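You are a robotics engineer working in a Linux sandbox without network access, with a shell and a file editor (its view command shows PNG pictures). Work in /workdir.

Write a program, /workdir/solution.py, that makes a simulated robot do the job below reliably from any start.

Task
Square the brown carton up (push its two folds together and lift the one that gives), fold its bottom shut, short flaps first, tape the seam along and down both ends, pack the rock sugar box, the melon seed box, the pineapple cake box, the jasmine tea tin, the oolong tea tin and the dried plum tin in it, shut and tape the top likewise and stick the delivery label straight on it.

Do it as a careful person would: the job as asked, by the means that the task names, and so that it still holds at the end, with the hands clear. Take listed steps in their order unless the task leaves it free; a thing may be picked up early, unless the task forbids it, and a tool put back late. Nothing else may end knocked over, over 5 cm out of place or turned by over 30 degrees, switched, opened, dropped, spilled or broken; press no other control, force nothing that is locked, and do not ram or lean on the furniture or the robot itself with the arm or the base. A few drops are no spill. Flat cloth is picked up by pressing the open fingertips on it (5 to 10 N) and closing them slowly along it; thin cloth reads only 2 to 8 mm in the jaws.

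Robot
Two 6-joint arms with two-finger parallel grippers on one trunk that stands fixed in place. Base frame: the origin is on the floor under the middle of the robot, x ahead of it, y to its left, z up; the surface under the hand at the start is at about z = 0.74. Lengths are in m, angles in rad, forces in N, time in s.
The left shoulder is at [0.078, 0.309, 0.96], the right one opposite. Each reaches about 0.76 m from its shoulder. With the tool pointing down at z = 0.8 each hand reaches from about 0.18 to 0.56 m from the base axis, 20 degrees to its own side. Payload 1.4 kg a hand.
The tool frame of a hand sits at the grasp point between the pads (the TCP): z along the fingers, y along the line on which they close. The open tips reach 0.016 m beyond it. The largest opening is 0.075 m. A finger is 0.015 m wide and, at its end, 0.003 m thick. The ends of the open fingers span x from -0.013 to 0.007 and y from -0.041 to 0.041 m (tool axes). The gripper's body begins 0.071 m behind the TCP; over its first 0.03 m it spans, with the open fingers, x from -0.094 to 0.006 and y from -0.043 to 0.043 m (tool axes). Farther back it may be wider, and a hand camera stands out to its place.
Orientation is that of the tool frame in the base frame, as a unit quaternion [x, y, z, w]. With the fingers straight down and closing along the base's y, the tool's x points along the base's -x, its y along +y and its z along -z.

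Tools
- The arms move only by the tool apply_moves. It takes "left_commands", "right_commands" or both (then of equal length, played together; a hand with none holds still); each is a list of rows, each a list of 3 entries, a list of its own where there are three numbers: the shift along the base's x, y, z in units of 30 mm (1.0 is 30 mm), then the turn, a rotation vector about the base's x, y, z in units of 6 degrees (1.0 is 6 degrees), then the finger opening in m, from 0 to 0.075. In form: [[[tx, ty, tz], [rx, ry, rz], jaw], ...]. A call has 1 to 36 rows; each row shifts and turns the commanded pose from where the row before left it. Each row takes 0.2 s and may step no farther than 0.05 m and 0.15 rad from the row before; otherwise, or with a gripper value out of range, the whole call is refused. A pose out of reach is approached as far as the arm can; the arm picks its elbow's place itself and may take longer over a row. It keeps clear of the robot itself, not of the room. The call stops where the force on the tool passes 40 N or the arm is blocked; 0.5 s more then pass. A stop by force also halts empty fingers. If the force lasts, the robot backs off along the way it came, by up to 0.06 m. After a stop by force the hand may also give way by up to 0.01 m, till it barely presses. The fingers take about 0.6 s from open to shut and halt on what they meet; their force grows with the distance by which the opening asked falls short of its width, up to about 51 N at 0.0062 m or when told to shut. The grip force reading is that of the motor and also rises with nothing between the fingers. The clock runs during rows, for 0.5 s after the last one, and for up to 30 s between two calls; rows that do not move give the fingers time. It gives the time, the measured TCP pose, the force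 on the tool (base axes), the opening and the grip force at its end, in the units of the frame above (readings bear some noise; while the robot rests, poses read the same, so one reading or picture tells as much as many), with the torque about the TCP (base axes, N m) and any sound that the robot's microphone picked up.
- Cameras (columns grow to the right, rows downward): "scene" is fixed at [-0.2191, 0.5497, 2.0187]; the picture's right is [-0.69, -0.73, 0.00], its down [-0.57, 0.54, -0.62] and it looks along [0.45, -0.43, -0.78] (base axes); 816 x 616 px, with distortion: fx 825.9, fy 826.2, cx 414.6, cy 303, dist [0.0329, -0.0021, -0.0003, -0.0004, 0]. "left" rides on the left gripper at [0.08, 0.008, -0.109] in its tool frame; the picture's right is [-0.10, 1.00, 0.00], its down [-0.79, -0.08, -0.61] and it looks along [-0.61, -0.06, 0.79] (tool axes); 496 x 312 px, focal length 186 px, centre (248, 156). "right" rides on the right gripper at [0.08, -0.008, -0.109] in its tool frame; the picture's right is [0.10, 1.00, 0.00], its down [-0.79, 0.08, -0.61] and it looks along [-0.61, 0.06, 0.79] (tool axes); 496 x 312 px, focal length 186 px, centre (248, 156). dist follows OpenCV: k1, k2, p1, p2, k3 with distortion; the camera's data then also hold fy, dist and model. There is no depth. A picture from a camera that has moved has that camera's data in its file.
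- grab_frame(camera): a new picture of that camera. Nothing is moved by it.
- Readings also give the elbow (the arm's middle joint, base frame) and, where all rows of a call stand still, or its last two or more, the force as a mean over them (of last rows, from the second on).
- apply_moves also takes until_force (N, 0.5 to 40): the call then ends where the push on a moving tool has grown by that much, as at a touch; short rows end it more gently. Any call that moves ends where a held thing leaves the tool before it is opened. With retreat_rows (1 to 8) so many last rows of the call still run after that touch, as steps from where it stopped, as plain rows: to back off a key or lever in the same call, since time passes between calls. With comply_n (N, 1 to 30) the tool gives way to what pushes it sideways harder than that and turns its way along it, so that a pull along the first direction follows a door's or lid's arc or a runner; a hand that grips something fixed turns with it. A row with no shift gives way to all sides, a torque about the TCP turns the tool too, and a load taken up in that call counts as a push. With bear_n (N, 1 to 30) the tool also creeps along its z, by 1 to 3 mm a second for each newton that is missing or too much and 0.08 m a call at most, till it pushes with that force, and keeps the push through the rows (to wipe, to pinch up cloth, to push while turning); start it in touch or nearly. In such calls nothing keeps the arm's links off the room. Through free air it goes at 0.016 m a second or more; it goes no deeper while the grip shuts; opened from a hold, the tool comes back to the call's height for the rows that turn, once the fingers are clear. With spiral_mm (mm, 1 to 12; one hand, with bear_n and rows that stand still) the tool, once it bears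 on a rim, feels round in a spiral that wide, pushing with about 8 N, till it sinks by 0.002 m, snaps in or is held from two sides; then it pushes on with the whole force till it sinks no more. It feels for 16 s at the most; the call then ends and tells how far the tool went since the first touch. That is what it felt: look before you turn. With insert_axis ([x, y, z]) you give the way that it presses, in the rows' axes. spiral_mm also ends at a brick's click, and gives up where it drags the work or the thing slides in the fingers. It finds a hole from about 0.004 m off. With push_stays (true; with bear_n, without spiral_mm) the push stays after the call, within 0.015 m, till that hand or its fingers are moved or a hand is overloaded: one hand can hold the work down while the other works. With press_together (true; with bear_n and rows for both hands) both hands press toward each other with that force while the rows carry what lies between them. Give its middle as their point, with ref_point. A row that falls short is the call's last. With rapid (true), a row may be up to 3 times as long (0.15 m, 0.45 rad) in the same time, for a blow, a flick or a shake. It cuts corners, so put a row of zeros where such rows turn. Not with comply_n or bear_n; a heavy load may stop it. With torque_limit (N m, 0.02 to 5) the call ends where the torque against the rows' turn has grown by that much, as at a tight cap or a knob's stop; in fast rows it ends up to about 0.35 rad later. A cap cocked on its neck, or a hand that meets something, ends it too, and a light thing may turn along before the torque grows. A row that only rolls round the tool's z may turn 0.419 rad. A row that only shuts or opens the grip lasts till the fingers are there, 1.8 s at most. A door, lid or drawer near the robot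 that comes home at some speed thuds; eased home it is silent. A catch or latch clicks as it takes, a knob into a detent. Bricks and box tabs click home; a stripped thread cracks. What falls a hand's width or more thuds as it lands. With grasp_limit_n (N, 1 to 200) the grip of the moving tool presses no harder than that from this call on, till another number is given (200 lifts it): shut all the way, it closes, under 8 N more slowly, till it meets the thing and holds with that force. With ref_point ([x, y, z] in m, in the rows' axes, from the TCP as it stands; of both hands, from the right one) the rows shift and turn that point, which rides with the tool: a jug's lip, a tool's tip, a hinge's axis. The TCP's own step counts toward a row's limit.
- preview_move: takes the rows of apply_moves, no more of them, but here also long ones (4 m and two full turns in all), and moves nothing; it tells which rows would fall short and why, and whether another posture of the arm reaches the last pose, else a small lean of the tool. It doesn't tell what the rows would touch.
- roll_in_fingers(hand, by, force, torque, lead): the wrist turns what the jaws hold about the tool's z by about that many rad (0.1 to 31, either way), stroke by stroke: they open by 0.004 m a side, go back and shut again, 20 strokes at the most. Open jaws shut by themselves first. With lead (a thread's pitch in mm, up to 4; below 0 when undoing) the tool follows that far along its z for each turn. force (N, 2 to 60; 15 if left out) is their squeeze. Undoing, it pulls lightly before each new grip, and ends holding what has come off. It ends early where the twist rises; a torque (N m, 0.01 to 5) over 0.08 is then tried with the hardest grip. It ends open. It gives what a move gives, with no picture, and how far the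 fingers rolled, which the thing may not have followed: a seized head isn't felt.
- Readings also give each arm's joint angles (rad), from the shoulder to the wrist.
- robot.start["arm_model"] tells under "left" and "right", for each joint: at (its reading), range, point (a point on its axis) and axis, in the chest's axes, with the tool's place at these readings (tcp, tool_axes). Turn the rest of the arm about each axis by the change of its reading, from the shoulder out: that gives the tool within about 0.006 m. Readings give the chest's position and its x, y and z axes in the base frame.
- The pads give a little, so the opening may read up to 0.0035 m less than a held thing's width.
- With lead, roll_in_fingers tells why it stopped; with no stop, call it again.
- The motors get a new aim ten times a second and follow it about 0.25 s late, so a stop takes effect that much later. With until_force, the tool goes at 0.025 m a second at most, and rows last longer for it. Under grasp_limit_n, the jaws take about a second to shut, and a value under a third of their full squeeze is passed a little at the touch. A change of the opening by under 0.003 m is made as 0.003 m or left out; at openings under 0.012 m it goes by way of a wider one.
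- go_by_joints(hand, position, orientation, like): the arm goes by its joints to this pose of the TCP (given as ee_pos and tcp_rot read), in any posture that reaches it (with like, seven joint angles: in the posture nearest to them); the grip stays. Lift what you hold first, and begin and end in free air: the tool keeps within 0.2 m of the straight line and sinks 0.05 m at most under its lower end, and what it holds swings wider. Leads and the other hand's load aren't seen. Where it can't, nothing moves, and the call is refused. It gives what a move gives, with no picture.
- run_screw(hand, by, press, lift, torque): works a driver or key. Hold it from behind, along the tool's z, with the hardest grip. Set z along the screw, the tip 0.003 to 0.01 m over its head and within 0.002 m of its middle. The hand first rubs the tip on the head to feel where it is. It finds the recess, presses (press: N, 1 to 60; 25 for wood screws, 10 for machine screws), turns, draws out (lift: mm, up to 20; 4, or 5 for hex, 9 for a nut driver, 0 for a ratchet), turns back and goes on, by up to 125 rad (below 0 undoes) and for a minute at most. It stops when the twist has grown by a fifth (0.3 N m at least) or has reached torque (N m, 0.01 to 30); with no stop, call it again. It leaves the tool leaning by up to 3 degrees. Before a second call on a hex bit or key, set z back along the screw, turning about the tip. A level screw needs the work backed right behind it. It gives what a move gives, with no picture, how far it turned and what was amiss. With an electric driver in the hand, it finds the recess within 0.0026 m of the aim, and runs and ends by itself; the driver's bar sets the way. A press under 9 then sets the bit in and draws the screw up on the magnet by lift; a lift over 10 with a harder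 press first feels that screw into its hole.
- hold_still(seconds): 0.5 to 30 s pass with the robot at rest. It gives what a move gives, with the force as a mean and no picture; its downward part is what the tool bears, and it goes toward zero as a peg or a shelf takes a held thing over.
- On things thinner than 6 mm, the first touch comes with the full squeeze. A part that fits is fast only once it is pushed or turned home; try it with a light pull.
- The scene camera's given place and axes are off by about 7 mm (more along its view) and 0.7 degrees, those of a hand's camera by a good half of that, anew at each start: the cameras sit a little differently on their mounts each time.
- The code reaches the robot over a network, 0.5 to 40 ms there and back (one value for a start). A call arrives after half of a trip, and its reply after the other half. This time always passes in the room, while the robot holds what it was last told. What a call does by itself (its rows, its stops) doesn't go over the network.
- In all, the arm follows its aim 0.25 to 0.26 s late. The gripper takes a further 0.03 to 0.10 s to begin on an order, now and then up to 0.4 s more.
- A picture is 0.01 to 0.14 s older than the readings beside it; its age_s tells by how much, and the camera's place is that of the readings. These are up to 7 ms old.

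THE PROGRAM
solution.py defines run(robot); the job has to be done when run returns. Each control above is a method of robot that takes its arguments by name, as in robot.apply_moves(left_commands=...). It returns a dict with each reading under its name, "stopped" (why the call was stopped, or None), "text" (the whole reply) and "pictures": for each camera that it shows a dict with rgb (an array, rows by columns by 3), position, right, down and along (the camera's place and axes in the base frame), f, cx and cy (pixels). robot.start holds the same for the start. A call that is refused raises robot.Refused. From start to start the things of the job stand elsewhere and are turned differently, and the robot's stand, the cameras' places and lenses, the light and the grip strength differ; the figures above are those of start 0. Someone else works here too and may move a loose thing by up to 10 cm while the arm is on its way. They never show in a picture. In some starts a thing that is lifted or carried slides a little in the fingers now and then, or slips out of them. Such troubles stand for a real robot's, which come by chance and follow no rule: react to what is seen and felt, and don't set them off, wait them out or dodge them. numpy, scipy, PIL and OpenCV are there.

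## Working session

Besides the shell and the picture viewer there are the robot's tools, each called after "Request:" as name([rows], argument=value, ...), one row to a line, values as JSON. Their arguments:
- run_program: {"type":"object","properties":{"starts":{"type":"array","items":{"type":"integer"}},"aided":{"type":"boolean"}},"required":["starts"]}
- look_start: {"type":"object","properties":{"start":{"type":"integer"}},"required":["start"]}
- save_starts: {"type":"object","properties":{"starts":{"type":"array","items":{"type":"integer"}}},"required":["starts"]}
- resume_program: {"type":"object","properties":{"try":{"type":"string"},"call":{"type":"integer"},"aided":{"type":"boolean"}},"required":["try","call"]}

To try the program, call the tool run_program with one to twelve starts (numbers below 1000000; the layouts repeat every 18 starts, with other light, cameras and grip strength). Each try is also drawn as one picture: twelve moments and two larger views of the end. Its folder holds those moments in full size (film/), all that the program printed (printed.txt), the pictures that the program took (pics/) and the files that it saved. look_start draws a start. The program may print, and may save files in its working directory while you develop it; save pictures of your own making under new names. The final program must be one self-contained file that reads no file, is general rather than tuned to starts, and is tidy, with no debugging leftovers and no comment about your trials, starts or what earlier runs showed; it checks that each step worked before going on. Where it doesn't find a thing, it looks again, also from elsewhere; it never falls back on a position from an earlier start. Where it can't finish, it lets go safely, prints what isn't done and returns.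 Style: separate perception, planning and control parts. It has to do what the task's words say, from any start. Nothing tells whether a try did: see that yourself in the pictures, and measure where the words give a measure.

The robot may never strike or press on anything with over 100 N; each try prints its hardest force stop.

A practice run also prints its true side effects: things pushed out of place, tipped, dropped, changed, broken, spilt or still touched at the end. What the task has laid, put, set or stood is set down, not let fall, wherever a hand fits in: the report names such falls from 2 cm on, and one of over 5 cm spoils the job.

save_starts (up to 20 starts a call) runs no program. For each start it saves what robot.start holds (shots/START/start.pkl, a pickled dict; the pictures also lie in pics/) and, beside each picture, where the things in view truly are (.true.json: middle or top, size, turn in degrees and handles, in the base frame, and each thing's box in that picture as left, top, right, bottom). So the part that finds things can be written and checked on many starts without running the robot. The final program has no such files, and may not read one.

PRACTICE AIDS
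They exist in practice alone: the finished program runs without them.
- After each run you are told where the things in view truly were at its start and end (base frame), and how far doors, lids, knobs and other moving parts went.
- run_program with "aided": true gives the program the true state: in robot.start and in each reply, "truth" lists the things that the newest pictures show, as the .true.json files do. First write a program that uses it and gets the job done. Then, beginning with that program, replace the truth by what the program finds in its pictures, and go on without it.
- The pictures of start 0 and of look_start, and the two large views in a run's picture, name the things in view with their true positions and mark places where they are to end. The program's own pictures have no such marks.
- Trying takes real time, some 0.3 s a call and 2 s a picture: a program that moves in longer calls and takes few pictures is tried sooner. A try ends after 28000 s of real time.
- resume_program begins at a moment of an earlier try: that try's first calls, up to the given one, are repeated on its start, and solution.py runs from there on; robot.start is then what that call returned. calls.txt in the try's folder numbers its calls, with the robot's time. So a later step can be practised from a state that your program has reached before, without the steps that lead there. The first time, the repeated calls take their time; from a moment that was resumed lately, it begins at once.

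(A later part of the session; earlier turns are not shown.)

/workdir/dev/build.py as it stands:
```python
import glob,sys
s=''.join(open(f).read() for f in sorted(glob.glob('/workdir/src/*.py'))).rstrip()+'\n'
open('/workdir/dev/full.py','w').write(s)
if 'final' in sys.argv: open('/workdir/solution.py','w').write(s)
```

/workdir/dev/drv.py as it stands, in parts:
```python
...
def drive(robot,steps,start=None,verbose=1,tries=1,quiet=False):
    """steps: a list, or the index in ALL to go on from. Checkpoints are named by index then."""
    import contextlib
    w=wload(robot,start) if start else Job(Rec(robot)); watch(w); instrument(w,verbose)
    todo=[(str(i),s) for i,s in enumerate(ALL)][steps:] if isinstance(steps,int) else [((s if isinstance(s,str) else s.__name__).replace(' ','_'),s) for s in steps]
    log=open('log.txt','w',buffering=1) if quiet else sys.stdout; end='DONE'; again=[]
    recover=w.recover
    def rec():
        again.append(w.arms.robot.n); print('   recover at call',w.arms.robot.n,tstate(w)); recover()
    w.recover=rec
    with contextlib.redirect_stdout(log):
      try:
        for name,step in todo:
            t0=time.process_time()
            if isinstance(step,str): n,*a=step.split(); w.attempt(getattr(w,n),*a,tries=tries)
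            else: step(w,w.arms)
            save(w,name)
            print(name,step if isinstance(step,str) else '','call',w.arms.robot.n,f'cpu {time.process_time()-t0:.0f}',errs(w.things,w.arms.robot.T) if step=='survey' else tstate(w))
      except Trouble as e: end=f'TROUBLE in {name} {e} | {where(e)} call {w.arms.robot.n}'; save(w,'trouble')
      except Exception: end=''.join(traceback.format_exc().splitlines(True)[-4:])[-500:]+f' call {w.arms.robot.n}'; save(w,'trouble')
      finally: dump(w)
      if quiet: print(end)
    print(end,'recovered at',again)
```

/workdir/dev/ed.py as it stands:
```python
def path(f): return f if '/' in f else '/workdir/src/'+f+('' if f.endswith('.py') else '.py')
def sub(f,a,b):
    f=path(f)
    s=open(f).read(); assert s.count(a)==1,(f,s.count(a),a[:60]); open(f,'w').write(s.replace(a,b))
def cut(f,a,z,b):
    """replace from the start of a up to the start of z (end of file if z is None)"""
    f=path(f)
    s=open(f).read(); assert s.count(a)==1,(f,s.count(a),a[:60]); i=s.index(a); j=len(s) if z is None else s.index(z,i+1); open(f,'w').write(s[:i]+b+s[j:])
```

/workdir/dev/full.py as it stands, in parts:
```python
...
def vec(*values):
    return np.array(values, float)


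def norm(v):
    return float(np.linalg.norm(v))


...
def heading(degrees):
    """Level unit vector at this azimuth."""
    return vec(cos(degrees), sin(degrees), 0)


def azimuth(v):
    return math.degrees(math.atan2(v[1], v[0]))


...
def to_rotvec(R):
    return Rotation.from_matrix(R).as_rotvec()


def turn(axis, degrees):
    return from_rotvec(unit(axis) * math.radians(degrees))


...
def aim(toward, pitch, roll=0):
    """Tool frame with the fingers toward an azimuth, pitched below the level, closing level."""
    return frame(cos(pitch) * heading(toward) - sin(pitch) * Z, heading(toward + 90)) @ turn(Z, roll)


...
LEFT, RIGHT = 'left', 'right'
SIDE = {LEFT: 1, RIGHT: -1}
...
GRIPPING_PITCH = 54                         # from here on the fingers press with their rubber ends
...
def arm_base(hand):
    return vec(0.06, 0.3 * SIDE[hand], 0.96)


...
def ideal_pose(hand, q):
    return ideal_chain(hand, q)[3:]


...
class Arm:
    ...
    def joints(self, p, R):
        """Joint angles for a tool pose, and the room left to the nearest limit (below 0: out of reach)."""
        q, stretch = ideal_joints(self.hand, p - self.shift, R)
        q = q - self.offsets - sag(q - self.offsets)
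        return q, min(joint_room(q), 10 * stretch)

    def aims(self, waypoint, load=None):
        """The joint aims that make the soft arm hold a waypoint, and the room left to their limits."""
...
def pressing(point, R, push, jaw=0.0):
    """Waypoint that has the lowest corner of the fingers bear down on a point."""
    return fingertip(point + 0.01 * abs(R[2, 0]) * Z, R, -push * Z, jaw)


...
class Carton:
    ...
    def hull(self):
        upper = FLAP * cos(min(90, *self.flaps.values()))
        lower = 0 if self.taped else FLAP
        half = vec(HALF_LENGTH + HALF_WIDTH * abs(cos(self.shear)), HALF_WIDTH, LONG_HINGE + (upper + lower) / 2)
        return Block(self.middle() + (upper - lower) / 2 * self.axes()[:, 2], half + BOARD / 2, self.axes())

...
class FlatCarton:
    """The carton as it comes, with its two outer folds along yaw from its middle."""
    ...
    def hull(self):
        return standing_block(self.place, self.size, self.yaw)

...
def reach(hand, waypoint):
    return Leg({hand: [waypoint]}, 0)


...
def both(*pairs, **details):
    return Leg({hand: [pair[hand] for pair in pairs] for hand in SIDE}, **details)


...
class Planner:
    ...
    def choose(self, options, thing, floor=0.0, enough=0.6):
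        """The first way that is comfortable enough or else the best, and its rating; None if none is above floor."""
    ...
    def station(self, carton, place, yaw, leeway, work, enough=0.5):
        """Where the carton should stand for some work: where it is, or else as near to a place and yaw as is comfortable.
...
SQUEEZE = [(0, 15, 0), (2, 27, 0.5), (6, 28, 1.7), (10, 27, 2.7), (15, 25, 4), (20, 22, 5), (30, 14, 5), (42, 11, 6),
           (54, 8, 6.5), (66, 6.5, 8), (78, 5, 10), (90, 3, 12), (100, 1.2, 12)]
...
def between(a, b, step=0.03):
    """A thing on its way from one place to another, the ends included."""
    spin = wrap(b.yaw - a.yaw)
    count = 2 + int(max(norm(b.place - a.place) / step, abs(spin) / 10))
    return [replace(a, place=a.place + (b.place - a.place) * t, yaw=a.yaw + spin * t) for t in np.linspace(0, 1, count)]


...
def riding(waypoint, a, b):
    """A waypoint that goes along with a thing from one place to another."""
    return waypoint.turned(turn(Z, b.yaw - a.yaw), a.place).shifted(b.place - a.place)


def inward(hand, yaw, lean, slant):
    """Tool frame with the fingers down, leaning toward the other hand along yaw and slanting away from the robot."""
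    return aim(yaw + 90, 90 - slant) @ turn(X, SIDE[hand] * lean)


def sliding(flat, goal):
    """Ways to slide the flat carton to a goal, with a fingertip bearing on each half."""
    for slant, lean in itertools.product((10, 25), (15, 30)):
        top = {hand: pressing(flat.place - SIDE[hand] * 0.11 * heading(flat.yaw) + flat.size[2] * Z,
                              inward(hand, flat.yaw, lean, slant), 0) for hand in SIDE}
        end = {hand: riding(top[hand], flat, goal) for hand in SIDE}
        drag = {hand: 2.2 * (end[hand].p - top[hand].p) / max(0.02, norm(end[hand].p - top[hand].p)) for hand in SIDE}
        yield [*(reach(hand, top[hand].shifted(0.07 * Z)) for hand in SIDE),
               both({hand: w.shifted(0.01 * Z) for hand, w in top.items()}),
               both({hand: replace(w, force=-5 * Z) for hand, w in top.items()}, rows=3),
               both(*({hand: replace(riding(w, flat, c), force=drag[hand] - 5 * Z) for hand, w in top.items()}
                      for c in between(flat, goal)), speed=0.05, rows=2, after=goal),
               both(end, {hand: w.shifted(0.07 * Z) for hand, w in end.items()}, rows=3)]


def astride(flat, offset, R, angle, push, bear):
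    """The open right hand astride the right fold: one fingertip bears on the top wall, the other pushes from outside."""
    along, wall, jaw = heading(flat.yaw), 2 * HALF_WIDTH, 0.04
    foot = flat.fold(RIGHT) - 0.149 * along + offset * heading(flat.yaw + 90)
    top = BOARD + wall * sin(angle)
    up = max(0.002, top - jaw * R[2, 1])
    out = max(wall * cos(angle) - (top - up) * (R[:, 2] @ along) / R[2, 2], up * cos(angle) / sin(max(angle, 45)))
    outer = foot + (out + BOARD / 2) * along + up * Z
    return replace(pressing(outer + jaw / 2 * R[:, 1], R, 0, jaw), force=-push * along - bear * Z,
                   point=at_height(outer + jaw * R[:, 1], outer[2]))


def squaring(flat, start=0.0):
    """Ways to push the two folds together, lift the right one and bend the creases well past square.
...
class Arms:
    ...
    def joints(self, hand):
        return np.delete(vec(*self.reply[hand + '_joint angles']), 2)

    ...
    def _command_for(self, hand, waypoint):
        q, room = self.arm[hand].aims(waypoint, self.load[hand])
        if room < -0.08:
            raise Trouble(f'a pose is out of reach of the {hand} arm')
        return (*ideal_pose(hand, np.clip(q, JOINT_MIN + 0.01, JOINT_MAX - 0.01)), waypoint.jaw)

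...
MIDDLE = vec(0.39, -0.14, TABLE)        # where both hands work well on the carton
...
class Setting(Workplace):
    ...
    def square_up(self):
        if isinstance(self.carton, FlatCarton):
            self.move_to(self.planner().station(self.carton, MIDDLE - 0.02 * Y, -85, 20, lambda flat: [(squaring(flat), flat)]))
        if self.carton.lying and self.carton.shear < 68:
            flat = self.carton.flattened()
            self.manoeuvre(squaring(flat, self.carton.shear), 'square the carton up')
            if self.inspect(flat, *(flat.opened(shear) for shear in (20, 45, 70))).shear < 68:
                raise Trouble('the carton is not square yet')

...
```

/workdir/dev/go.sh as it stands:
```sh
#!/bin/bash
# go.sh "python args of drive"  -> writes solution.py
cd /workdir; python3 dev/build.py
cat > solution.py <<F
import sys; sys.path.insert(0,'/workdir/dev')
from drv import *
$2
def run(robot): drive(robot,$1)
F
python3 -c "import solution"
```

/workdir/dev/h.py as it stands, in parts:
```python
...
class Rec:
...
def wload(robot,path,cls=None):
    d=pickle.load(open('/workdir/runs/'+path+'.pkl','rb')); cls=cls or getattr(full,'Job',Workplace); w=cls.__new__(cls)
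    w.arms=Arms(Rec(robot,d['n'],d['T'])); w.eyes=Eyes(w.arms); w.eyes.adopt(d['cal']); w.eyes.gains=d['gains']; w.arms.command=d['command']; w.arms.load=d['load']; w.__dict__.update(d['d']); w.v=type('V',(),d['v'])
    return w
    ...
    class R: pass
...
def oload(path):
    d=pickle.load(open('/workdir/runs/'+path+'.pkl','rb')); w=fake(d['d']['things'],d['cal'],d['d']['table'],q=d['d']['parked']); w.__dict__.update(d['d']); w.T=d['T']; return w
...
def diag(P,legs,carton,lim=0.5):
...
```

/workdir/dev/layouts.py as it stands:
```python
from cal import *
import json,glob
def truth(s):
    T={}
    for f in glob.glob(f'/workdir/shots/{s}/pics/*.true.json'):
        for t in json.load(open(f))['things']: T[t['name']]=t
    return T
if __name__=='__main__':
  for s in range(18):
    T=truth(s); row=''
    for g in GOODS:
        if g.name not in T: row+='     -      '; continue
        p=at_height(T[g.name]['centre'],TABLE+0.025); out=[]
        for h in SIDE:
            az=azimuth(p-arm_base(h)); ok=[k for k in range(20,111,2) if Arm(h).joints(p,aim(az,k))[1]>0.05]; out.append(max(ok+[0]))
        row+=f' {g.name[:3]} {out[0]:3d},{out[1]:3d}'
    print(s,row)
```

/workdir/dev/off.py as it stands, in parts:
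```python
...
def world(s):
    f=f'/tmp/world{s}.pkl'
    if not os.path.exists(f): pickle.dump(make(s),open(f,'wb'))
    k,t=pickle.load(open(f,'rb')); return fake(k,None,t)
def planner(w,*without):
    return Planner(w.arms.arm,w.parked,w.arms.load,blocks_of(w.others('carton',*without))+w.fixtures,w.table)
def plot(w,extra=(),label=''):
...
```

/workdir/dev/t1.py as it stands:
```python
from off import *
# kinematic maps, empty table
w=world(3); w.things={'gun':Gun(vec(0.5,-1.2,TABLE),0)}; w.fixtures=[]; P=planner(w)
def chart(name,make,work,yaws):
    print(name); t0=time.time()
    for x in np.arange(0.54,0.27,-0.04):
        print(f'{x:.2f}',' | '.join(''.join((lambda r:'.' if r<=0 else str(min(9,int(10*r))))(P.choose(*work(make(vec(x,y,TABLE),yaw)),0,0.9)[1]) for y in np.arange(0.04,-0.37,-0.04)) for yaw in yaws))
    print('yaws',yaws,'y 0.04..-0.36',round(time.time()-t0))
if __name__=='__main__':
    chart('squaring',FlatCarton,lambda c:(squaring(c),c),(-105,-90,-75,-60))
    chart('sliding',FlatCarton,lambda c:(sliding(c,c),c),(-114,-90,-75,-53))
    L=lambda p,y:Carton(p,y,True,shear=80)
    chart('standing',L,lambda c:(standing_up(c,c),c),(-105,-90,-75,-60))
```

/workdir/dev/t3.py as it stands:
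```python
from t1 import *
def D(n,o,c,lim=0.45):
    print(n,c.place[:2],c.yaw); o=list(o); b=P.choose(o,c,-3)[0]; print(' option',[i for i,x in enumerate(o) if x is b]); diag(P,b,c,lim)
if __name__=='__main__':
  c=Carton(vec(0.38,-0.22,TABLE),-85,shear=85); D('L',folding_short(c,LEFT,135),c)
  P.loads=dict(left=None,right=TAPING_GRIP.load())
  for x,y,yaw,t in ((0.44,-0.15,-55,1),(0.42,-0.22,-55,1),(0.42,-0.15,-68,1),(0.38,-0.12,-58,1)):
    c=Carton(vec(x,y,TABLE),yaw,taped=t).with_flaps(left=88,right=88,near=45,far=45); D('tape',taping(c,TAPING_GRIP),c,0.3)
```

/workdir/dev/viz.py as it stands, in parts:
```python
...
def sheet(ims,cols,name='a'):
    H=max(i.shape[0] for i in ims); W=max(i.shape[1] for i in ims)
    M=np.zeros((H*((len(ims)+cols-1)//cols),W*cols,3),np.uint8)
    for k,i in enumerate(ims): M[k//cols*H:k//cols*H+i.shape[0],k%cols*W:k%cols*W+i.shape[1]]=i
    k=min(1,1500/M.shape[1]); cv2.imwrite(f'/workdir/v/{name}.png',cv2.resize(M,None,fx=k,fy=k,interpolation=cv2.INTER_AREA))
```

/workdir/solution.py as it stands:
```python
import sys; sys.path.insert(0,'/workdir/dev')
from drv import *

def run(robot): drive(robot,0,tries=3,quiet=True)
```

```bash
cd /workdir/dev; export OMP_NUM_THREADS=1; cat off.py; python3 - <<'E'
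from t3 import *
chart('squaring',FlatCarton,lambda c:(squaring(c),c),(-110,-95,-80,-65))
chart('sliding',FlatCarton,lambda c:(sliding(c,c),c),(-114,-90,-75,-53))
for x,y,yaw in((.40,-.2,-85),(.36,-.2,-85),(.44,-.2,-85)):
    c=FlatCarton(vec(x,y,TABLE),yaw); D('sq',squaring(c),c,0.9)
import layouts
for s in range(18):
    w=world(s); c=w.carton; print(s,c.place[:2],round(c.yaw),end=' | ')
E
```

```text
"""offline workplaces for the 18 layouts, from the start pictures and the truth"""
from layouts import *
import os
def make(s):
    st=pickle.load(open(f'/workdir/shots/{s}/start.pkl','rb'))
    class R: start=st
    a=Arms(R); e=Eyes(a); a.picture=lambda c: st['pictures'][c]
    T=truth(s); views=[e.look(c) for c in (SCENE,LEFT,RIGHT)]
    has='brown carton' in T; T.setdefault('brown carton',dict(centre=[0,0,0],yaw=0)); k=truth_things(T)
    if not has: del k['carton']
    k=find_on_table(views[:1],k); miss=[n for n in NAMES if n not in k]
    t=TableMap(views,k.values())
    if miss: print(s,'missing',miss)
    return k,t
def world(s):
    f=f'/tmp/world{s}.pkl'
    if not os.path.exists(f): pickle.dump(make(s),open(f,'wb'))
    k,t=pickle.load(open(f,'rb')); return fake(k,None,t)
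def planner(w,*without):
    return Planner(w.arms.arm,w.parked,w.arms.load,blocks_of(w.others('carton',*without))+w.fixtures,w.table)
def plot(w,extra=(),label=''):
    res=0.004; im=np.zeros((190,300,3),np.uint8)
    def px(p): return (int(150-(p[1]+0.15)/res),int(100-(p[0]-0.5)/res))
    for i,j in zip(*np.nonzero(w.table.top)):
        p=w.table.LOW+0.01*vec(i,j); cv2.circle(im,px(p),2,(70,70,70),-1)
    def d(b,c): cv2.polylines(im,[cv2.convexHull(np.array([px(p) for p in b.rim()]))],True,c,1)
    for b in w.fixtures: d(b,(0,0,200))
    for b in blocks_of(w.others('carton')): d(b,(0,255,255))
    if 'carton' in w.things: d(w.things['carton'].hull(),(150,150,150))
    for b,c in zip(extra,[(0,255,0),(255,128,0),(255,0,255),(255,255,255),(0,128,255)]*5):
        if b is not None: d(b,c)
    for h in SIDE: cv2.circle(im,px(arm_base(h)+0.1*X),3,(255,255,255))
    cv2.putText(im,label,(2,12),0,0.4,(255,255,255),1); return im
if __name__=='__main__':
    import viz
    viz.sheet([plot(world(s),label=str(s)) for s in range(18)],5)
squaring
0.54 ........... | 6888888885. | 8888888886. | 8888872....
0.50 ........... | 88888888887 | 88888888883 | 88888884...
0.46 ..2688752.. | 88888888888 | 88888888885 | 888888871..
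0.42 .3588888884 | 88888888888 | 88888888886 | 888888884..
0.38 .3778888788 | 88888888888 | 88888888887 | ...........
0.34 ..214223188 | 88888888888 | 45645556455 | ...........
0.30 ........... | 22122121357 | ........... | ...........
yaws (-110, -95, -80, -65) y 0.04..-0.36 36
sliding
0.54 9961....... | 99999995... | 99999984... | ...........
0.50 999981..... | 999999996.. | 9999999993. | 48999993...
0.46 99999970... | 9999999996. | 99999999992 | 999999990..
0.42 999999992.. | 99999999994 | 99999999999 | 999999996..
0.38 9999999993. | 99999999999 | 99999999999 | 9999999992.
0.34 666666641.1 | 99999999999 | 99999999997 | ...........
0.30 .........29 | 99999999999 | ........... | ...........
yaws (-114, -90, -75, -53) y 0.04..-0.36 3
sq [ 0.4 -0.2] -85
 option [0]
 leg 4 leftc 0.83 #11 table/self ball 0
sq [ 0.36 -0.2 ] -85
 option [0]
 leg 4 leftc 0.83 #11 table/self ball 0
sq [ 0.44 -0.2 ] -85
 option [0]
 leg 4 leftc 0.83 #11 table/self ball 0
0 [ 0.416 -0.233] -86 | 1 [ 0.385 -0.237] -114 | 2 [ 0.456 -0.333] -68 | 3 [ 0.406 -0.317] -83 | 4 [ 0.501 -0.36 ] -68 | 5 [ 0.432 -0.3  ] -98 | 6 [ 0.474 -0.275] -71 | 7 [ 0.44 -0.31] -53 | 8 [ 0.48  -0.337] -76 | 9 [ 0.435 -0.28 ] -92 | 10 [ 0.299 -0.12 ] -90 | 11 [ 0.368 -0.256] -104 | 12 [ 0.507 -0.123] -85 | 13 [ 0.441 -0.24 ] -73 | 14 [ 0.349 -0.301] -92 | 15 [ 0.401 -0.287] -75 | 16 [ 0.436 -0.293] -83 | 17 [ 0.433 -0.226] -93 | 
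```

```bash
cd /workdir && python3 - <<'E'
import sys; sys.path.insert(0,'dev')
from ed import *
cut('f1_carton','    for slant, lean in itertools.product((10, 25), (15, 30)):\n        top','        end = {hand: riding(top','''    for (out, near), slant, lean in itertools.product(((0.11, 0), (0.16, 0.04), (0.165, 0.09)), (10, 25), (15, 30)):
        spots = {LEFT: -out * heading(flat.yaw) - near * heading(flat.yaw + 90), RIGHT: 0.11 * heading(flat.yaw)}
        top = {hand: pressing(flat.place + spots[hand] + flat.size[2] * Z, inward(hand, flat.yaw, lean, slant), 0)
               for hand in SIDE}
''')
sub('i_setup','''MIDDLE - 0.02 * Y, -85, 20, lambda flat''','''MIDDLE - 0.02 * Y, -85, 15, lambda flat''')
E
python3 dev/build.py; cd dev; export OMP_NUM_THREADS=1; for s in 19 22 25 26 ; do python3 dry.py 080_start$s/0 square_up; done; cd ..;  dev/go.sh "['square_up'],'080_start%d/0'%int(__import__('os').getcwd().split('start')[-1]) if 0 else '080_start20/0',verbose=2"; cat solution.py; head -40 runs/080_start20/calls.txt | tail -12
```

```text
080_start19/0 move carton@.38,-.23,-113=.6; square carton up@.39,-.19,-85=.5 | n 2 cpu 2
080_start22/0 move carton@.50,-.36,-68=.0; TROUBLE no way to move the carton in square_up manoeuvre < move_to | n 2 cpu 5
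080_start25/0 move carton@.44,-.31,-53=.4; square carton up@.38,-.30,-85=.5 | n 2 cpu 6
080_start26/0 move carton@.48,-.34,-75=.8; square carton up@.45,-.34,-85=.5 | n 2 cpu 13
import sys; sys.path.insert(0,'/workdir/dev')
from drv import *

def run(robot): drive(robot,['square_up'],'080_start%d/0'%int(__import__('os').getcwd().split('start')[-1]) if 0 else '080_start20/0',verbose=2)
29 68.0 s apply_moves
30 68.0 s grab_frame
31 73.0 s apply_moves
32 73.0 s grab_frame
33 77.8 s apply_moves
34 93.2 s apply_moves
35 97.2 s apply_moves
36 98.5 s apply_moves
37 99.9 s apply_moves
38 102.4 s apply_moves
39 104.7 s apply_moves
40 109.7 s apply_moves
```

```bash
cd /workdir/dev; export OMP_NUM_THREADS=1; python3 - <<'E'
from h import *
import off,viz
w=oload('080_start22/0'); P=w.planner(); c=w.carton
st=P.station(c,MIDDLE-0.02*Y,-85,15,lambda f:[(squaring(f),f)]); print(st.place,st.yaw)
o=list(sliding(c,st)); b,r=P.choose(o,c,-3); print(r,[i for i,x in enumerate(o) if x is b]); diag(P,b,c,0.4)
ims=[off.plot(w,[st.hull()],'22')]
for s in (19,20,21,23,24,25,26,27):
    w=oload(f'080_start{s}/0'); ims.append(off.plot(w,[],str(s)))
viz.sheet(ims,3)
E
cat viz.py
```

```text
[ 0.375 -0.36   0.74 ] -85.0
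-0.6277320350759157 [8]
 leg 0 leftq -0.63 #0 q [62. 78. 13. 70. 99. 83.] aim [62. 78. 13. 70. 99. 83.]
 leg 1 rightq -0.54 #0 q [-23.  78.  13.  90.  72. -45.] aim [-23.  78.  13.  90.  72. -45.]
 leg 2 leftq -0.30 #0 q [62. 84. 13. 64. 99. 83.] aim [62. 84. 13. 64. 99. 83.]
 leg 2 rightq -0.18 #0 q [-23.  84.  13.  84.  72. -45.] aim [-23.  84.  13.  84.  72. -45.]
 leg 3 leftq -0.27 #0 q [62. 85. 13. 63. 99. 83.] aim [62. 87. 14. 65. 99. 82.]
 leg 3 rightq -0.14 #0 q [-23.  85.  13.  83.  72. -45.] aim [-23.  87.  13.  82.  73. -45.]
 leg 4 leftq -0.27 #0 q [62. 85. 13. 63. 99. 83.] aim [62. 87. 14. 68. 98. 82.]
 leg 4 rightq -0.14 #0 q [-23.  85.  13.  83.  72. -45.] aim [-23.  87.  14.  85.  74. -45.]
 leg 4 leftc -0.46 #5 block 23 [0.   0.   0.45] ball 32/44
 leg 5 leftc -0.46 #0 block 24 [0.   0.   0.45] ball 32/44
from h import *
def draw(view,solids,scale=2,flip=None,reach=3):
    im=np.clip(view.rgb[:,:,::-1]*255,0,255).astype(np.uint8); im[view.hidden>0]//=2
    im=cv2.resize(im,None,fx=scale,fy=scale,interpolation=cv2.INTER_CUBIC)
    if solids:
        o=Outline(view,solids,reach)
        for p,w,of in zip(o.pixels,o.weights,o.offsets):
            s=(w*np.exp(-0.5*(of/1.2)**2)).max()
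            cv2.circle(im,tuple(int(round(v)) for v in (p+0.5)*scale-0.5),1,(0,255,0) if s>0.4 else (0,0,255),-1)
    if view.rgb.shape[0]==312 and flip is not False: im=im[::-1,::-1].copy()
    return im
def sheet(ims,cols,name='a'):
    H=max(i.shape[0] for i in ims); W=max(i.shape[1] for i in ims)
    M=np.zeros((H*((len(ims)+cols-1)//cols),W*cols,3),np.uint8)
    for k,i in enumerate(ims): M[k//cols*H:k//cols*H+i.shape[0],k%cols*W:k%cols*W+i.shape[1]]=i
    k=min(1,1500/M.shape[1]); cv2.imwrite(f'/workdir/v/{name}.png',cv2.resize(M,None,fx=k,fy=k,interpolation=cv2.INTER_AREA))
```

View /workdir/v/a.png

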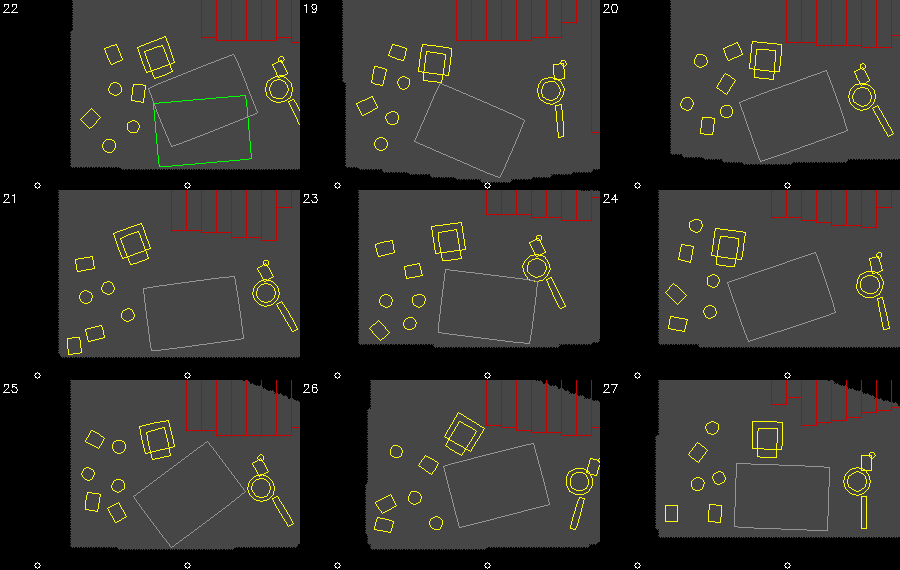

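```bash
cd /workdir && python3 - <<'E'
import sys; sys.path.insert(0,'dev')
from ed import *
cut('f1_carton','def sliding','def astride','''def outward(hand, point, pitch):
    """Tool frame with the fingers pointing straight away from the arm's base."""
    return aim(azimuth(point - arm_base(hand)), pitch)


def sliding(flat, goal):
    """Ways to slide the flat carton to a goal, with a fingertip bearing on each half."""
    for (out, near), *pitches in itertools.product(((0.11, 0), (0.16, 0.04), (0.165, 0.09)), *[(72, GRIPPING_PITCH)] * 2):
        def at(c, bear=0.0, up=0.0, drag=0.0):
            pair = {}
            for hand, spot, pitch in zip(SIDE, (vec(-out, -near, 0), 0.11 * X), pitches):
                point, first, last = (f.place + turn(Z, f.yaw) @ spot for f in (c, flat, goal))
                pair[hand] = replace(pressing(point + (flat.size[2] + up) * Z, outward(hand, point, pitch), 0),
                                     force=drag * (last - first) / max(0.02, norm(last - first)) - bear * Z)
            return pair

        yield [*(reach(hand, at(flat, up=0.07)[hand]) for hand in SIDE),
               both(at(flat, up=0.01)), both(at(flat, 5), rows=3),
               both(*(at(c, 5, drag=2.2) for c in between(flat, goal)), speed=0.05, rows=2, after=goal),
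               both(at(goal), at(goal, up=0.07), rows=3)]


''')
sub('/workdir/dev/drv.py',"    w=wload(robot,start) if start","    if start and '{s}' in start: start=start.format(s=__import__('os').getcwd().split('start')[-1])\n    w=wload(robot,start) if start")
E
python3 dev/build.py; cd dev; export OMP_NUM_THREADS=1; for s in 19 20 22 25 26 ; do python3 dry.py 080_start$s/0 square_up; done; cd ..;  dev/go.sh "['square_up'],'080_start20/0',verbose=2" "import os; print(os.getcwd())"
```

```text
080_start19/0 move carton@.38,-.23,-113=1.0; square carton up@.39,-.19,-85=.5 | n 2 cpu 2
080_start20/0 move carton@.44,-.32,-70=.7; square carton up@.39,-.33,-85=.8 | n 2 cpu 6
080_start22/0 move carton@.50,-.36,-68=.8; square carton up@.38,-.36,-85=.5 | n 2 cpu 5
080_start25/0 move carton@.44,-.31,-53=.7; square carton up@.38,-.30,-85=.5 | n 2 cpu 6
080_start26/0 move carton@.48,-.34,-75=.8; square carton up@.45,-.34,-85=.5 | n 2 cpu 13
/workdir
```

Request:
resume_program(try="080_start20", call=33, aided=true)

```text
start 20: the program ran to its end; ended at 128 s after 19 calls; force stops 0; side effects: tea carton is still touched; tea carton right is still touched; picture: runs/081_start20/film.png
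truly, at the start (base frame, m): brown carton middle [0.414, -0.255, 0.742], turned -70.0 degrees; rock sugar box middle [0.398, 0.015, 0.758], turned 84.0 degrees; brown carton inside top [0.372, -0.271, 0.818], turned -70.0 degrees; melon seed box middle [0.569, -0.056, 0.759], turned -124.0 degrees; pineapple cake box middle [0.7, -0.083, 0.755], turned -158.0 degrees; jasmine tea tin middle [0.486, 0.099, 0.76], turned -179.0 degrees; oolong tea tin middle [0.661, 0.047, 0.76], turned 134.0 degrees; dried plum tin middle [0.457, -0.059, 0.757], turned 82.0 degrees; delivery label middle [0.649, -0.212, 0.815], turned -95.0 degrees; brown carton left bottom flap middle [0.322, -0.252, 0.748], turned to 0.0 degrees (shut 90.0, open 0.0); brown carton front bottom flap middle [0.331, -0.286, 0.742], turned to 0.0 degrees (shut 90.0, open 0.0); brown carton left wall middle [0.402, -0.223, 0.748], turned to 2.0 degrees (shut 90.0, open 0.0); brown carton left top flap middle [0.482, -0.193, 0.748], turned to 0.0 degrees (shut 90.0, open 0.0); brown carton back bottom flap middle [0.383, -0.427, 0.751], turned to 0.0 degrees (shut 90.0, open 0.0); brown carton front top flap middle [0.497, -0.225, 0.742], turned to 0.0 degrees (shut 90.0, open 0.0); brown carton back wall middle [0.466, -0.396, 0.751], turned to 178.0 degrees (shut 90.0, open 0.0)
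truly, at the end (base frame, m): brown carton middle [0.397, -0.252, 0.742], turned -80.0 degrees; rock sugar box middle [0.398, 0.015, 0.758], turned 84.0 degrees; brown carton inside top [0.353, -0.26, 0.818], turned -80.0 degrees; melon seed box middle [0.569, -0.056, 0.759], turned -124.0 degrees; pineapple cake box middle [0.7, -0.083, 0.755], turned -158.0 degrees; jasmine tea tin middle [0.486, 0.099, 0.76], turned -179.0 degrees; oolong tea tin middle [0.661, 0.047, 0.76], turned 134.0 degrees; dried plum tin middle [0.457, -0.059, 0.757], turned 82.0 degrees; delivery label middle [0.649, -0.212, 0.815], turned -95.0 degrees; brown carton right wall middle [0.428, -0.435, 0.744], turned to 2.0 degrees (shut 90.0, open 0.0); brown carton right bottom flap middle [0.344, -0.449, 0.744], turned to -0.0 degrees (shut 90.0, open 0.0); brown carton left bottom flap middle [0.307, -0.232, 0.748], turned to 0.0 degrees (shut 90.0, open 0.0); brown carton left wall middle [0.391, -0.218, 0.748], turned to 2.0 degrees (shut 90.0, open 0.0); brown carton back wall middle [0.422, -0.4, 0.751], turned to 178.0 degrees (shut 90.0, open 0.0); brown carton back bottom flap middle [0.335, -0.415, 0.751], turned to 0.0 degrees (shut 90.0, open 0.0); brown carton front bottom flap middle [0.309, -0.268, 0.742], turned to 0.1 degrees (shut 90.0, open 0.0)
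truly, parts that move: brown carton left bottom flap turns from 90 (shut) to 0 (open) degrees: 0 at the start, 0 to 0 on the way, 0 at the end; brown carton front bottom flap turns from 90 (shut) to 0 (open) degrees: 0 at the start, 0 to 0.1 on the way, 0.1 at the end; brown carton left wall turns from 90 (shut) to 0 (open) degrees: 2 at the start, 2 to 2 on the way, 2 at the end; brown carton left top flap turns from 90 (shut) to 0 (open) degrees: 0 at the start, 0 to 0 on the way, 0 at the end; brown carton back bottom flap turns from 90 (shut) to 0 (open) degrees: 0 at the start, 0 to 0 on the way, 0 at the end; brown carton front top flap turns from 90 (shut) to 0 (open) degrees: 0 at the start, 0 to 0.1 on the way, 0.1 at the end; brown carton back wall turns from 90 (shut) to 0 (open) degrees: 178 at the start, 178 to 178 on the way, 178 at the end; brown carton back top flap turns from 90 (shut) to 0 (open) degrees: 0 at the start, 0 to 0 on the way, 0 at the end
/workdir/runs/081_start20
   2 [ 414 -255  742] y-70 t0 sh2 B 0 -1 0 0 T 0 -1 0 0 l e[3 0 7] F[ 0  0 -1] r e[1 1 1] F[ 0  0 -1]
   3 [ 414 -255  742] y-70 t0 sh2 B 0 -1 0 0 T 0 -1 0 0 l e[-3  7 -1] F[ 2 -4 -6] r e[-4  2  1] F[ 1  0 -6]
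   4 [ 396 -262  742] y-78 t0 sh2 B 0 -1 0 0 T 0 -1 0 0 l e[-1  1  0] F[-2  1 -6] r e[ 8 -2  2] F[-3  1 -5]
   5 [ 397 -262  742] y-79 t0 sh2 B 0 -1 0 0 T 0 -1 0 0 l e[-1  3 -9] F[ 0 -1  1] r e[-3  3 -5] F[ 1 -1  1]
   saw [ 394 -260  740] y-78 sh0  | true [ 397 -262  742] y-79 t0 sh2 B 0 -0 0 0 T 0 -1 0 0
   2 [ 397 -262  742] y-79 t0 sh2 B 0 -0 0 0 T 0 -1 0 0 l e[0 0 1] F[ 0  0 -1] r e[1 0 0] F[-1  2 -1]
   3 [ 397 -253  742] y-80 t0 sh2 B 0 -0 0 0 T 0 -1 0 0 l e[-2  2  3] F[ 1 -4 -6] r e[-6 14  1] F[-2  2  0]
   at leg 4 of 8 [ 397 -252  742] y-80 t0 sh2 B 0 -0 0 0 T 0 -1 0 0 [-3.  2.  6.] [  34. -161. -140.] 0.0 0.04
TROUBLE in square_up stopped in row 18 (right hand): the arm was blocked | perform:2334 < manoeuvre:2357 < square_up:2517 call 52 recovered at []
```

View /workdir/runs/081_start20/film.png

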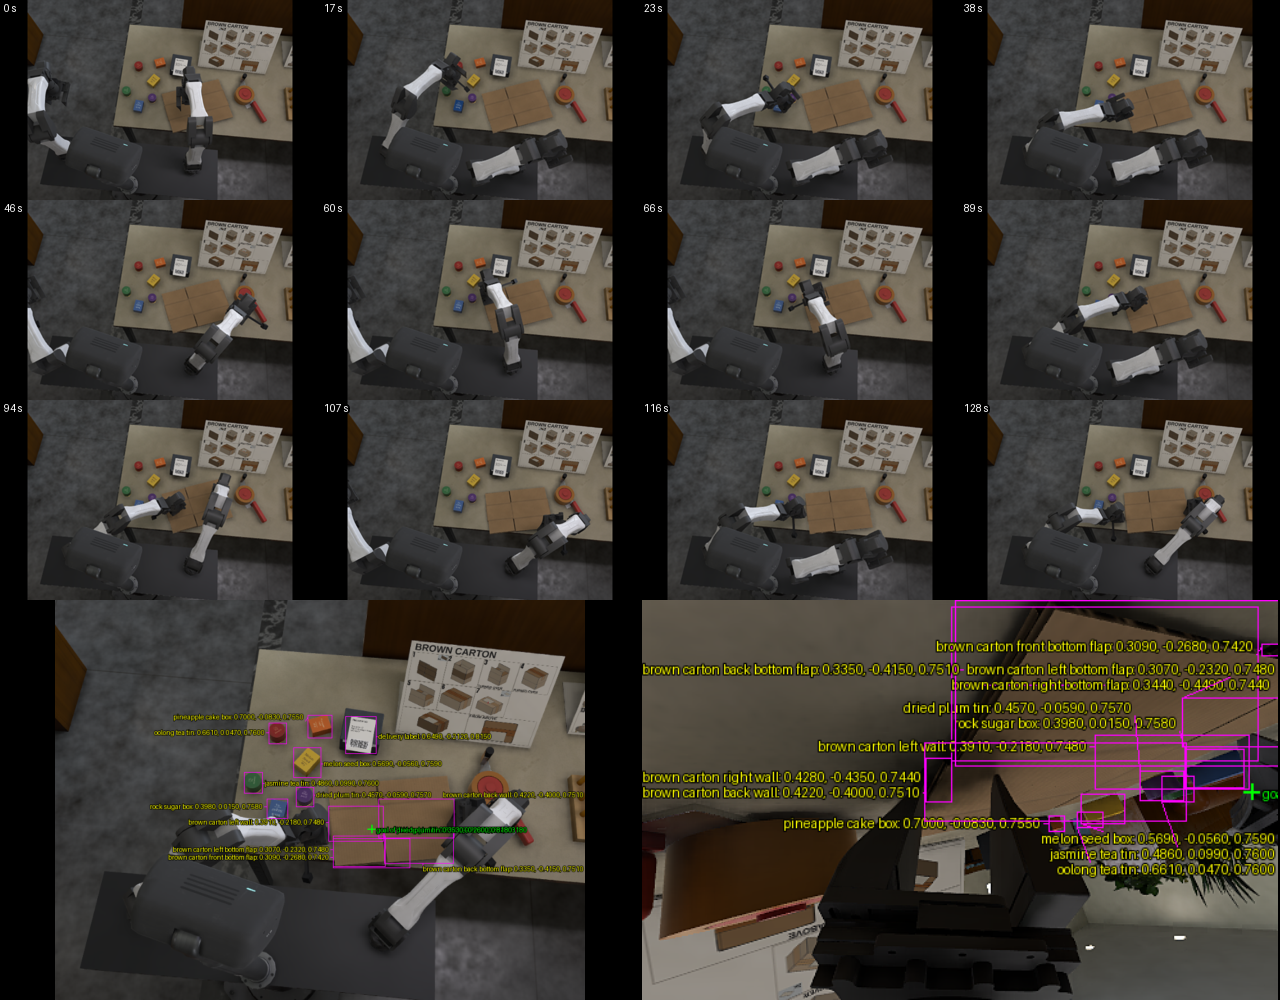

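```bash
cd /workdir; tail -9 runs/081_start20/calls.txt; dev/go.sh "[exp],'080_start{s}/0',verbose=1" "
def exp(w,a):
    w.move_to(w.planner().station(w.carton, MIDDLE - 0.02 * Y, -85, 15, lambda flat: [(squaring(flat), flat)]))
    legs,_=w.planner().choose(squaring(w.carton),w.carton)
    w.perform(legs[:3]); save(w,'pre'); print('pre',a.robot.n); w.perform(legs[3:4]); c=w.carton
    M=turn(Z,c.yaw)
    for k in range(8):
        ws={h:legs[4].chains[h][k] for h in SIDE}
        a.follow(0.08,4,**{h:[x] for h,x in ws.items()})
        print(SQUEEZE[k],tstate(w),*[f'{h[0]} e{((a.pose(h)[0]-x.p)@M*1e3).round()} r{np.degrees(to_rotvec(a.pose(h)[1]@x.R.T)@M).round()} F{(a.force(h)@M).round()} w{a.width(h)}' for h,x in ws.items()])
"
```

```text
44 110.9 s apply_moves
45 115.6 s apply_moves
46 119.0 s apply_moves
47 120.5 s apply_moves
48 121.2 s apply_moves
49 122.0 s apply_moves
50 122.7 s apply_moves
51 124.0 s apply_moves
52 128.1 s apply_moves
```

Request:
resume_program(try="080_start20", call=33, aided=true)

```text
start 20: the program ran to its end; ended at 129 s after 22 calls; force stops 0; side effects: tea carton is still touched; tea carton right is still touched; tea carton left is still touched; picture: runs/082_start20/film.png
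truly, at the start (base frame, m): brown carton middle [0.414, -0.255, 0.742], turned -70.0 degrees; rock sugar box middle [0.398, 0.015, 0.758], turned 84.0 degrees; brown carton inside top [0.372, -0.271, 0.818], turned -70.0 degrees; melon seed box middle [0.569, -0.056, 0.759], turned -124.0 degrees; pineapple cake box middle [0.7, -0.083, 0.755], turned -158.0 degrees; jasmine tea tin middle [0.486, 0.099, 0.76], turned -179.0 degrees; oolong tea tin middle [0.661, 0.047, 0.76], turned 134.0 degrees; dried plum tin middle [0.457, -0.059, 0.757], turned 82.0 degrees; delivery label middle [0.649, -0.212, 0.815], turned -95.0 degrees; brown carton left bottom flap middle [0.322, -0.252, 0.748], turned to 0.0 degrees (shut 90.0, open 0.0); brown carton front bottom flap middle [0.331, -0.286, 0.742], turned to 0.0 degrees (shut 90.0, open 0.0); brown carton left wall middle [0.402, -0.223, 0.748], turned to 2.0 degrees (shut 90.0, open 0.0); brown carton left top flap middle [0.482, -0.193, 0.748], turned to 0.0 degrees (shut 90.0, open 0.0); brown carton back bottom flap middle [0.383, -0.427, 0.751], turned to 0.0 degrees (shut 90.0, open 0.0); brown carton front top flap middle [0.497, -0.225, 0.742], turned to 0.0 degrees (shut 90.0, open 0.0); brown carton back wall middle [0.466, -0.396, 0.751], turned to 178.0 degrees (shut 90.0, open 0.0)
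truly, at the end (base frame, m): rock sugar box middle [0.398, 0.015, 0.758], turned 84.0 degrees; brown carton inside top [0.353, -0.261, 0.818], turned -80.0 degrees; melon seed box middle [0.569, -0.056, 0.759], turned -124.0 degrees; pineapple cake box middle [0.7, -0.083, 0.755], turned -158.0 degrees; jasmine tea tin middle [0.486, 0.099, 0.76], turned -179.0 degrees; oolong tea tin middle [0.661, 0.047, 0.76], turned 134.0 degrees; dried plum tin middle [0.457, -0.059, 0.757], turned 82.0 degrees; delivery label middle [0.649, -0.212, 0.815], turned -95.0 degrees; brown carton right wall middle [0.43, -0.436, 0.744], turned to 2.0 degrees (shut 90.0, open 0.0); brown carton right bottom flap middle [0.346, -0.451, 0.744], turned to -0.0 degrees (shut 90.0, open 0.0); brown carton left bottom flap middle [0.307, -0.234, 0.748], turned to 0.0 degrees (shut 90.0, open 0.0); brown carton left wall middle [0.39, -0.219, 0.748], turned to 2.0 degrees (shut 90.0, open 0.0); brown carton back wall middle [0.424, -0.401, 0.751], turned to 178.0 degrees (shut 90.0, open 0.0); brown carton back bottom flap middle [0.336, -0.417, 0.751], turned to 0.0 degrees (shut 90.0, open 0.0); brown carton front bottom flap middle [0.309, -0.269, 0.742], turned to 0.1 degrees (shut 90.0, open 0.0); red tape gun middle [0.492, -0.627, 0.769], turned 29.0 degrees
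truly, parts that move: brown carton left bottom flap turns from 90 (shut) to 0 (open) degrees: 0 at the start, 0 to 0 on the way, 0 at the end; brown carton front bottom flap turns from 90 (shut) to 0 (open) degrees: 0 at the start, 0 to 0.1 on the way, 0.1 at the end; brown carton left wall turns from 90 (shut) to 0 (open) degrees: 2 at the start, 2 to 2 on the way, 2 at the end; brown carton left top flap turns from 90 (shut) to 0 (open) degrees: 0 at the start, 0 to 0 on the way, 0 at the end; brown carton back bottom flap turns from 90 (shut) to 0 (open) degrees: 0 at the start, 0 to 0 on the way, 0 at the end; brown carton front top flap turns from 90 (shut) to 0 (open) degrees: 0 at the start, 0 to 0.1 on the way, 0.1 at the end; brown carton back wall turns from 90 (shut) to 0 (open) degrees: 178 at the start, 178 to 178 on the way, 178 at the end; brown carton back top flap turns from 90 (shut) to 0 (open) degrees: 0 at the start, 0 to 0 on the way, 0 at the end
   4 [ 397 -262  742] y-78 t0 sh2 B 0 -1 0 0 T 0 -1 0 0 l e[0 2 0] F[-1 -1 -6] r e[ 9 -3  2] F[-3  1 -4]
   saw [ 393 -260  740] y-77 sh0  | true [ 396 -262  742] y-78 t0 sh2 B 0 -0 0 0 T 0 -1 0 0
pre 51
(0, 15, 0) [ 397 -254  742] y-79 t0 sh2 B 0 -0 0 0 T 0 -1 0 0 l e[ 1. -2.  5.] r[-0. -0. -0.] F[ 14.   0. -10.] w0.0 r e[-20.  -5.   0.] r[-2.  5. -1.] F[-14.   0.  -2.] w0.041
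(2, 27, 0.5) [ 397 -254  742] y-79 t0 sh2 B 0 -0 0 0 T 0 -1 0 0 l e[ 3. -3.  6.] r[ 0. -1. -1.] F[ 24.   0. -15.] w0.0 r e[-23.  -9.  -2.] r[-3.  6. -1.] F[-26.  -1.   1.] w0.0421
TROUBLE in exp stopped in row 4 (right hand): the arm was blocked |  call 55 recovered at []
```

```bash
cd /workdir/dev; export OMP_NUM_THREADS=1; python3 - <<'E'
from h import *
w=oload('082_start20/pre'); c=w.carton; a=w.arms
legs,_=w.planner().choose(squaring(c),c); M=turn(Z,c.yaw)
for h in SIDE:
  x0=legs[4].chains[h][1]; q0=a.arm[h].joints(x0.p+(-0.023*M[:,0] if h==RIGHT else 0),x0.R)[0]; p0,R0=ideal_pose(h,q0)
  for k in range(6):
    x=legs[4].chains[h][k]; p,R,_=a._command_for(h,x); q=a.arm[h].aims(x)[0]
    print(h,SQUEEZE[k],((p-p0)@M*1e3).round(),round(norm(p-p0),3),round(norm(to_rotvec(R@R0.T)),2),(q-q0).round(2))
E
```

```text
left (0, 15, 0) [ 41. -13.  23.] 0.048 0.18 [ 0.03  0.02 -0.03 -0.15 -0.06  0.03]
left (2, 27, 0.5) [ 80. -23.  63.] 0.104 0.37 [ 0.05  0.02 -0.06 -0.3  -0.11  0.06]
left (6, 28, 1.7) [ 83. -24.  67.] 0.109 0.39 [ 0.05  0.02 -0.06 -0.31 -0.12  0.06]
left (10, 27, 2.7) [ 80. -23.  63.] 0.104 0.37 [ 0.05  0.02 -0.06 -0.3  -0.11  0.06]
left (15, 25, 4) [ 74. -21.  56.] 0.095 0.34 [ 0.04  0.02 -0.05 -0.27 -0.1   0.05]
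left (20, 22, 5) [ 65. -18.  45.] 0.081 0.29 [ 0.04  0.02 -0.05 -0.23 -0.09  0.04]
right (0, 15, 0) [-77. -22.  16.] 0.082 0.47 [ 0.02  0.11 -0.08  0.41 -0.14  0.03]
right (2, 27, 0.5) [-143.  -37.   51.] 0.156 0.85 [ 0.07  0.13 -0.02  0.65 -0.25  0.09]
right (6, 28, 1.7) [-151.  -40.   56.] 0.165 0.87 [ 0.07  0.11  0.01  0.66 -0.26  0.09]
right (10, 27, 2.7) [-146.  -40.   60.] 0.163 0.83 [ 0.07  0.08  0.01  0.65 -0.24  0.08]
right (15, 25, 4) [-138.  -39.   63.] 0.157 0.76 [ 0.06  0.04  0.01  0.63 -0.22  0.08]
right (20, 22, 5) [-125.  -37.   63.] 0.145 0.66 [ 0.06  0.    0.02  0.58 -0.18  0.06]
```

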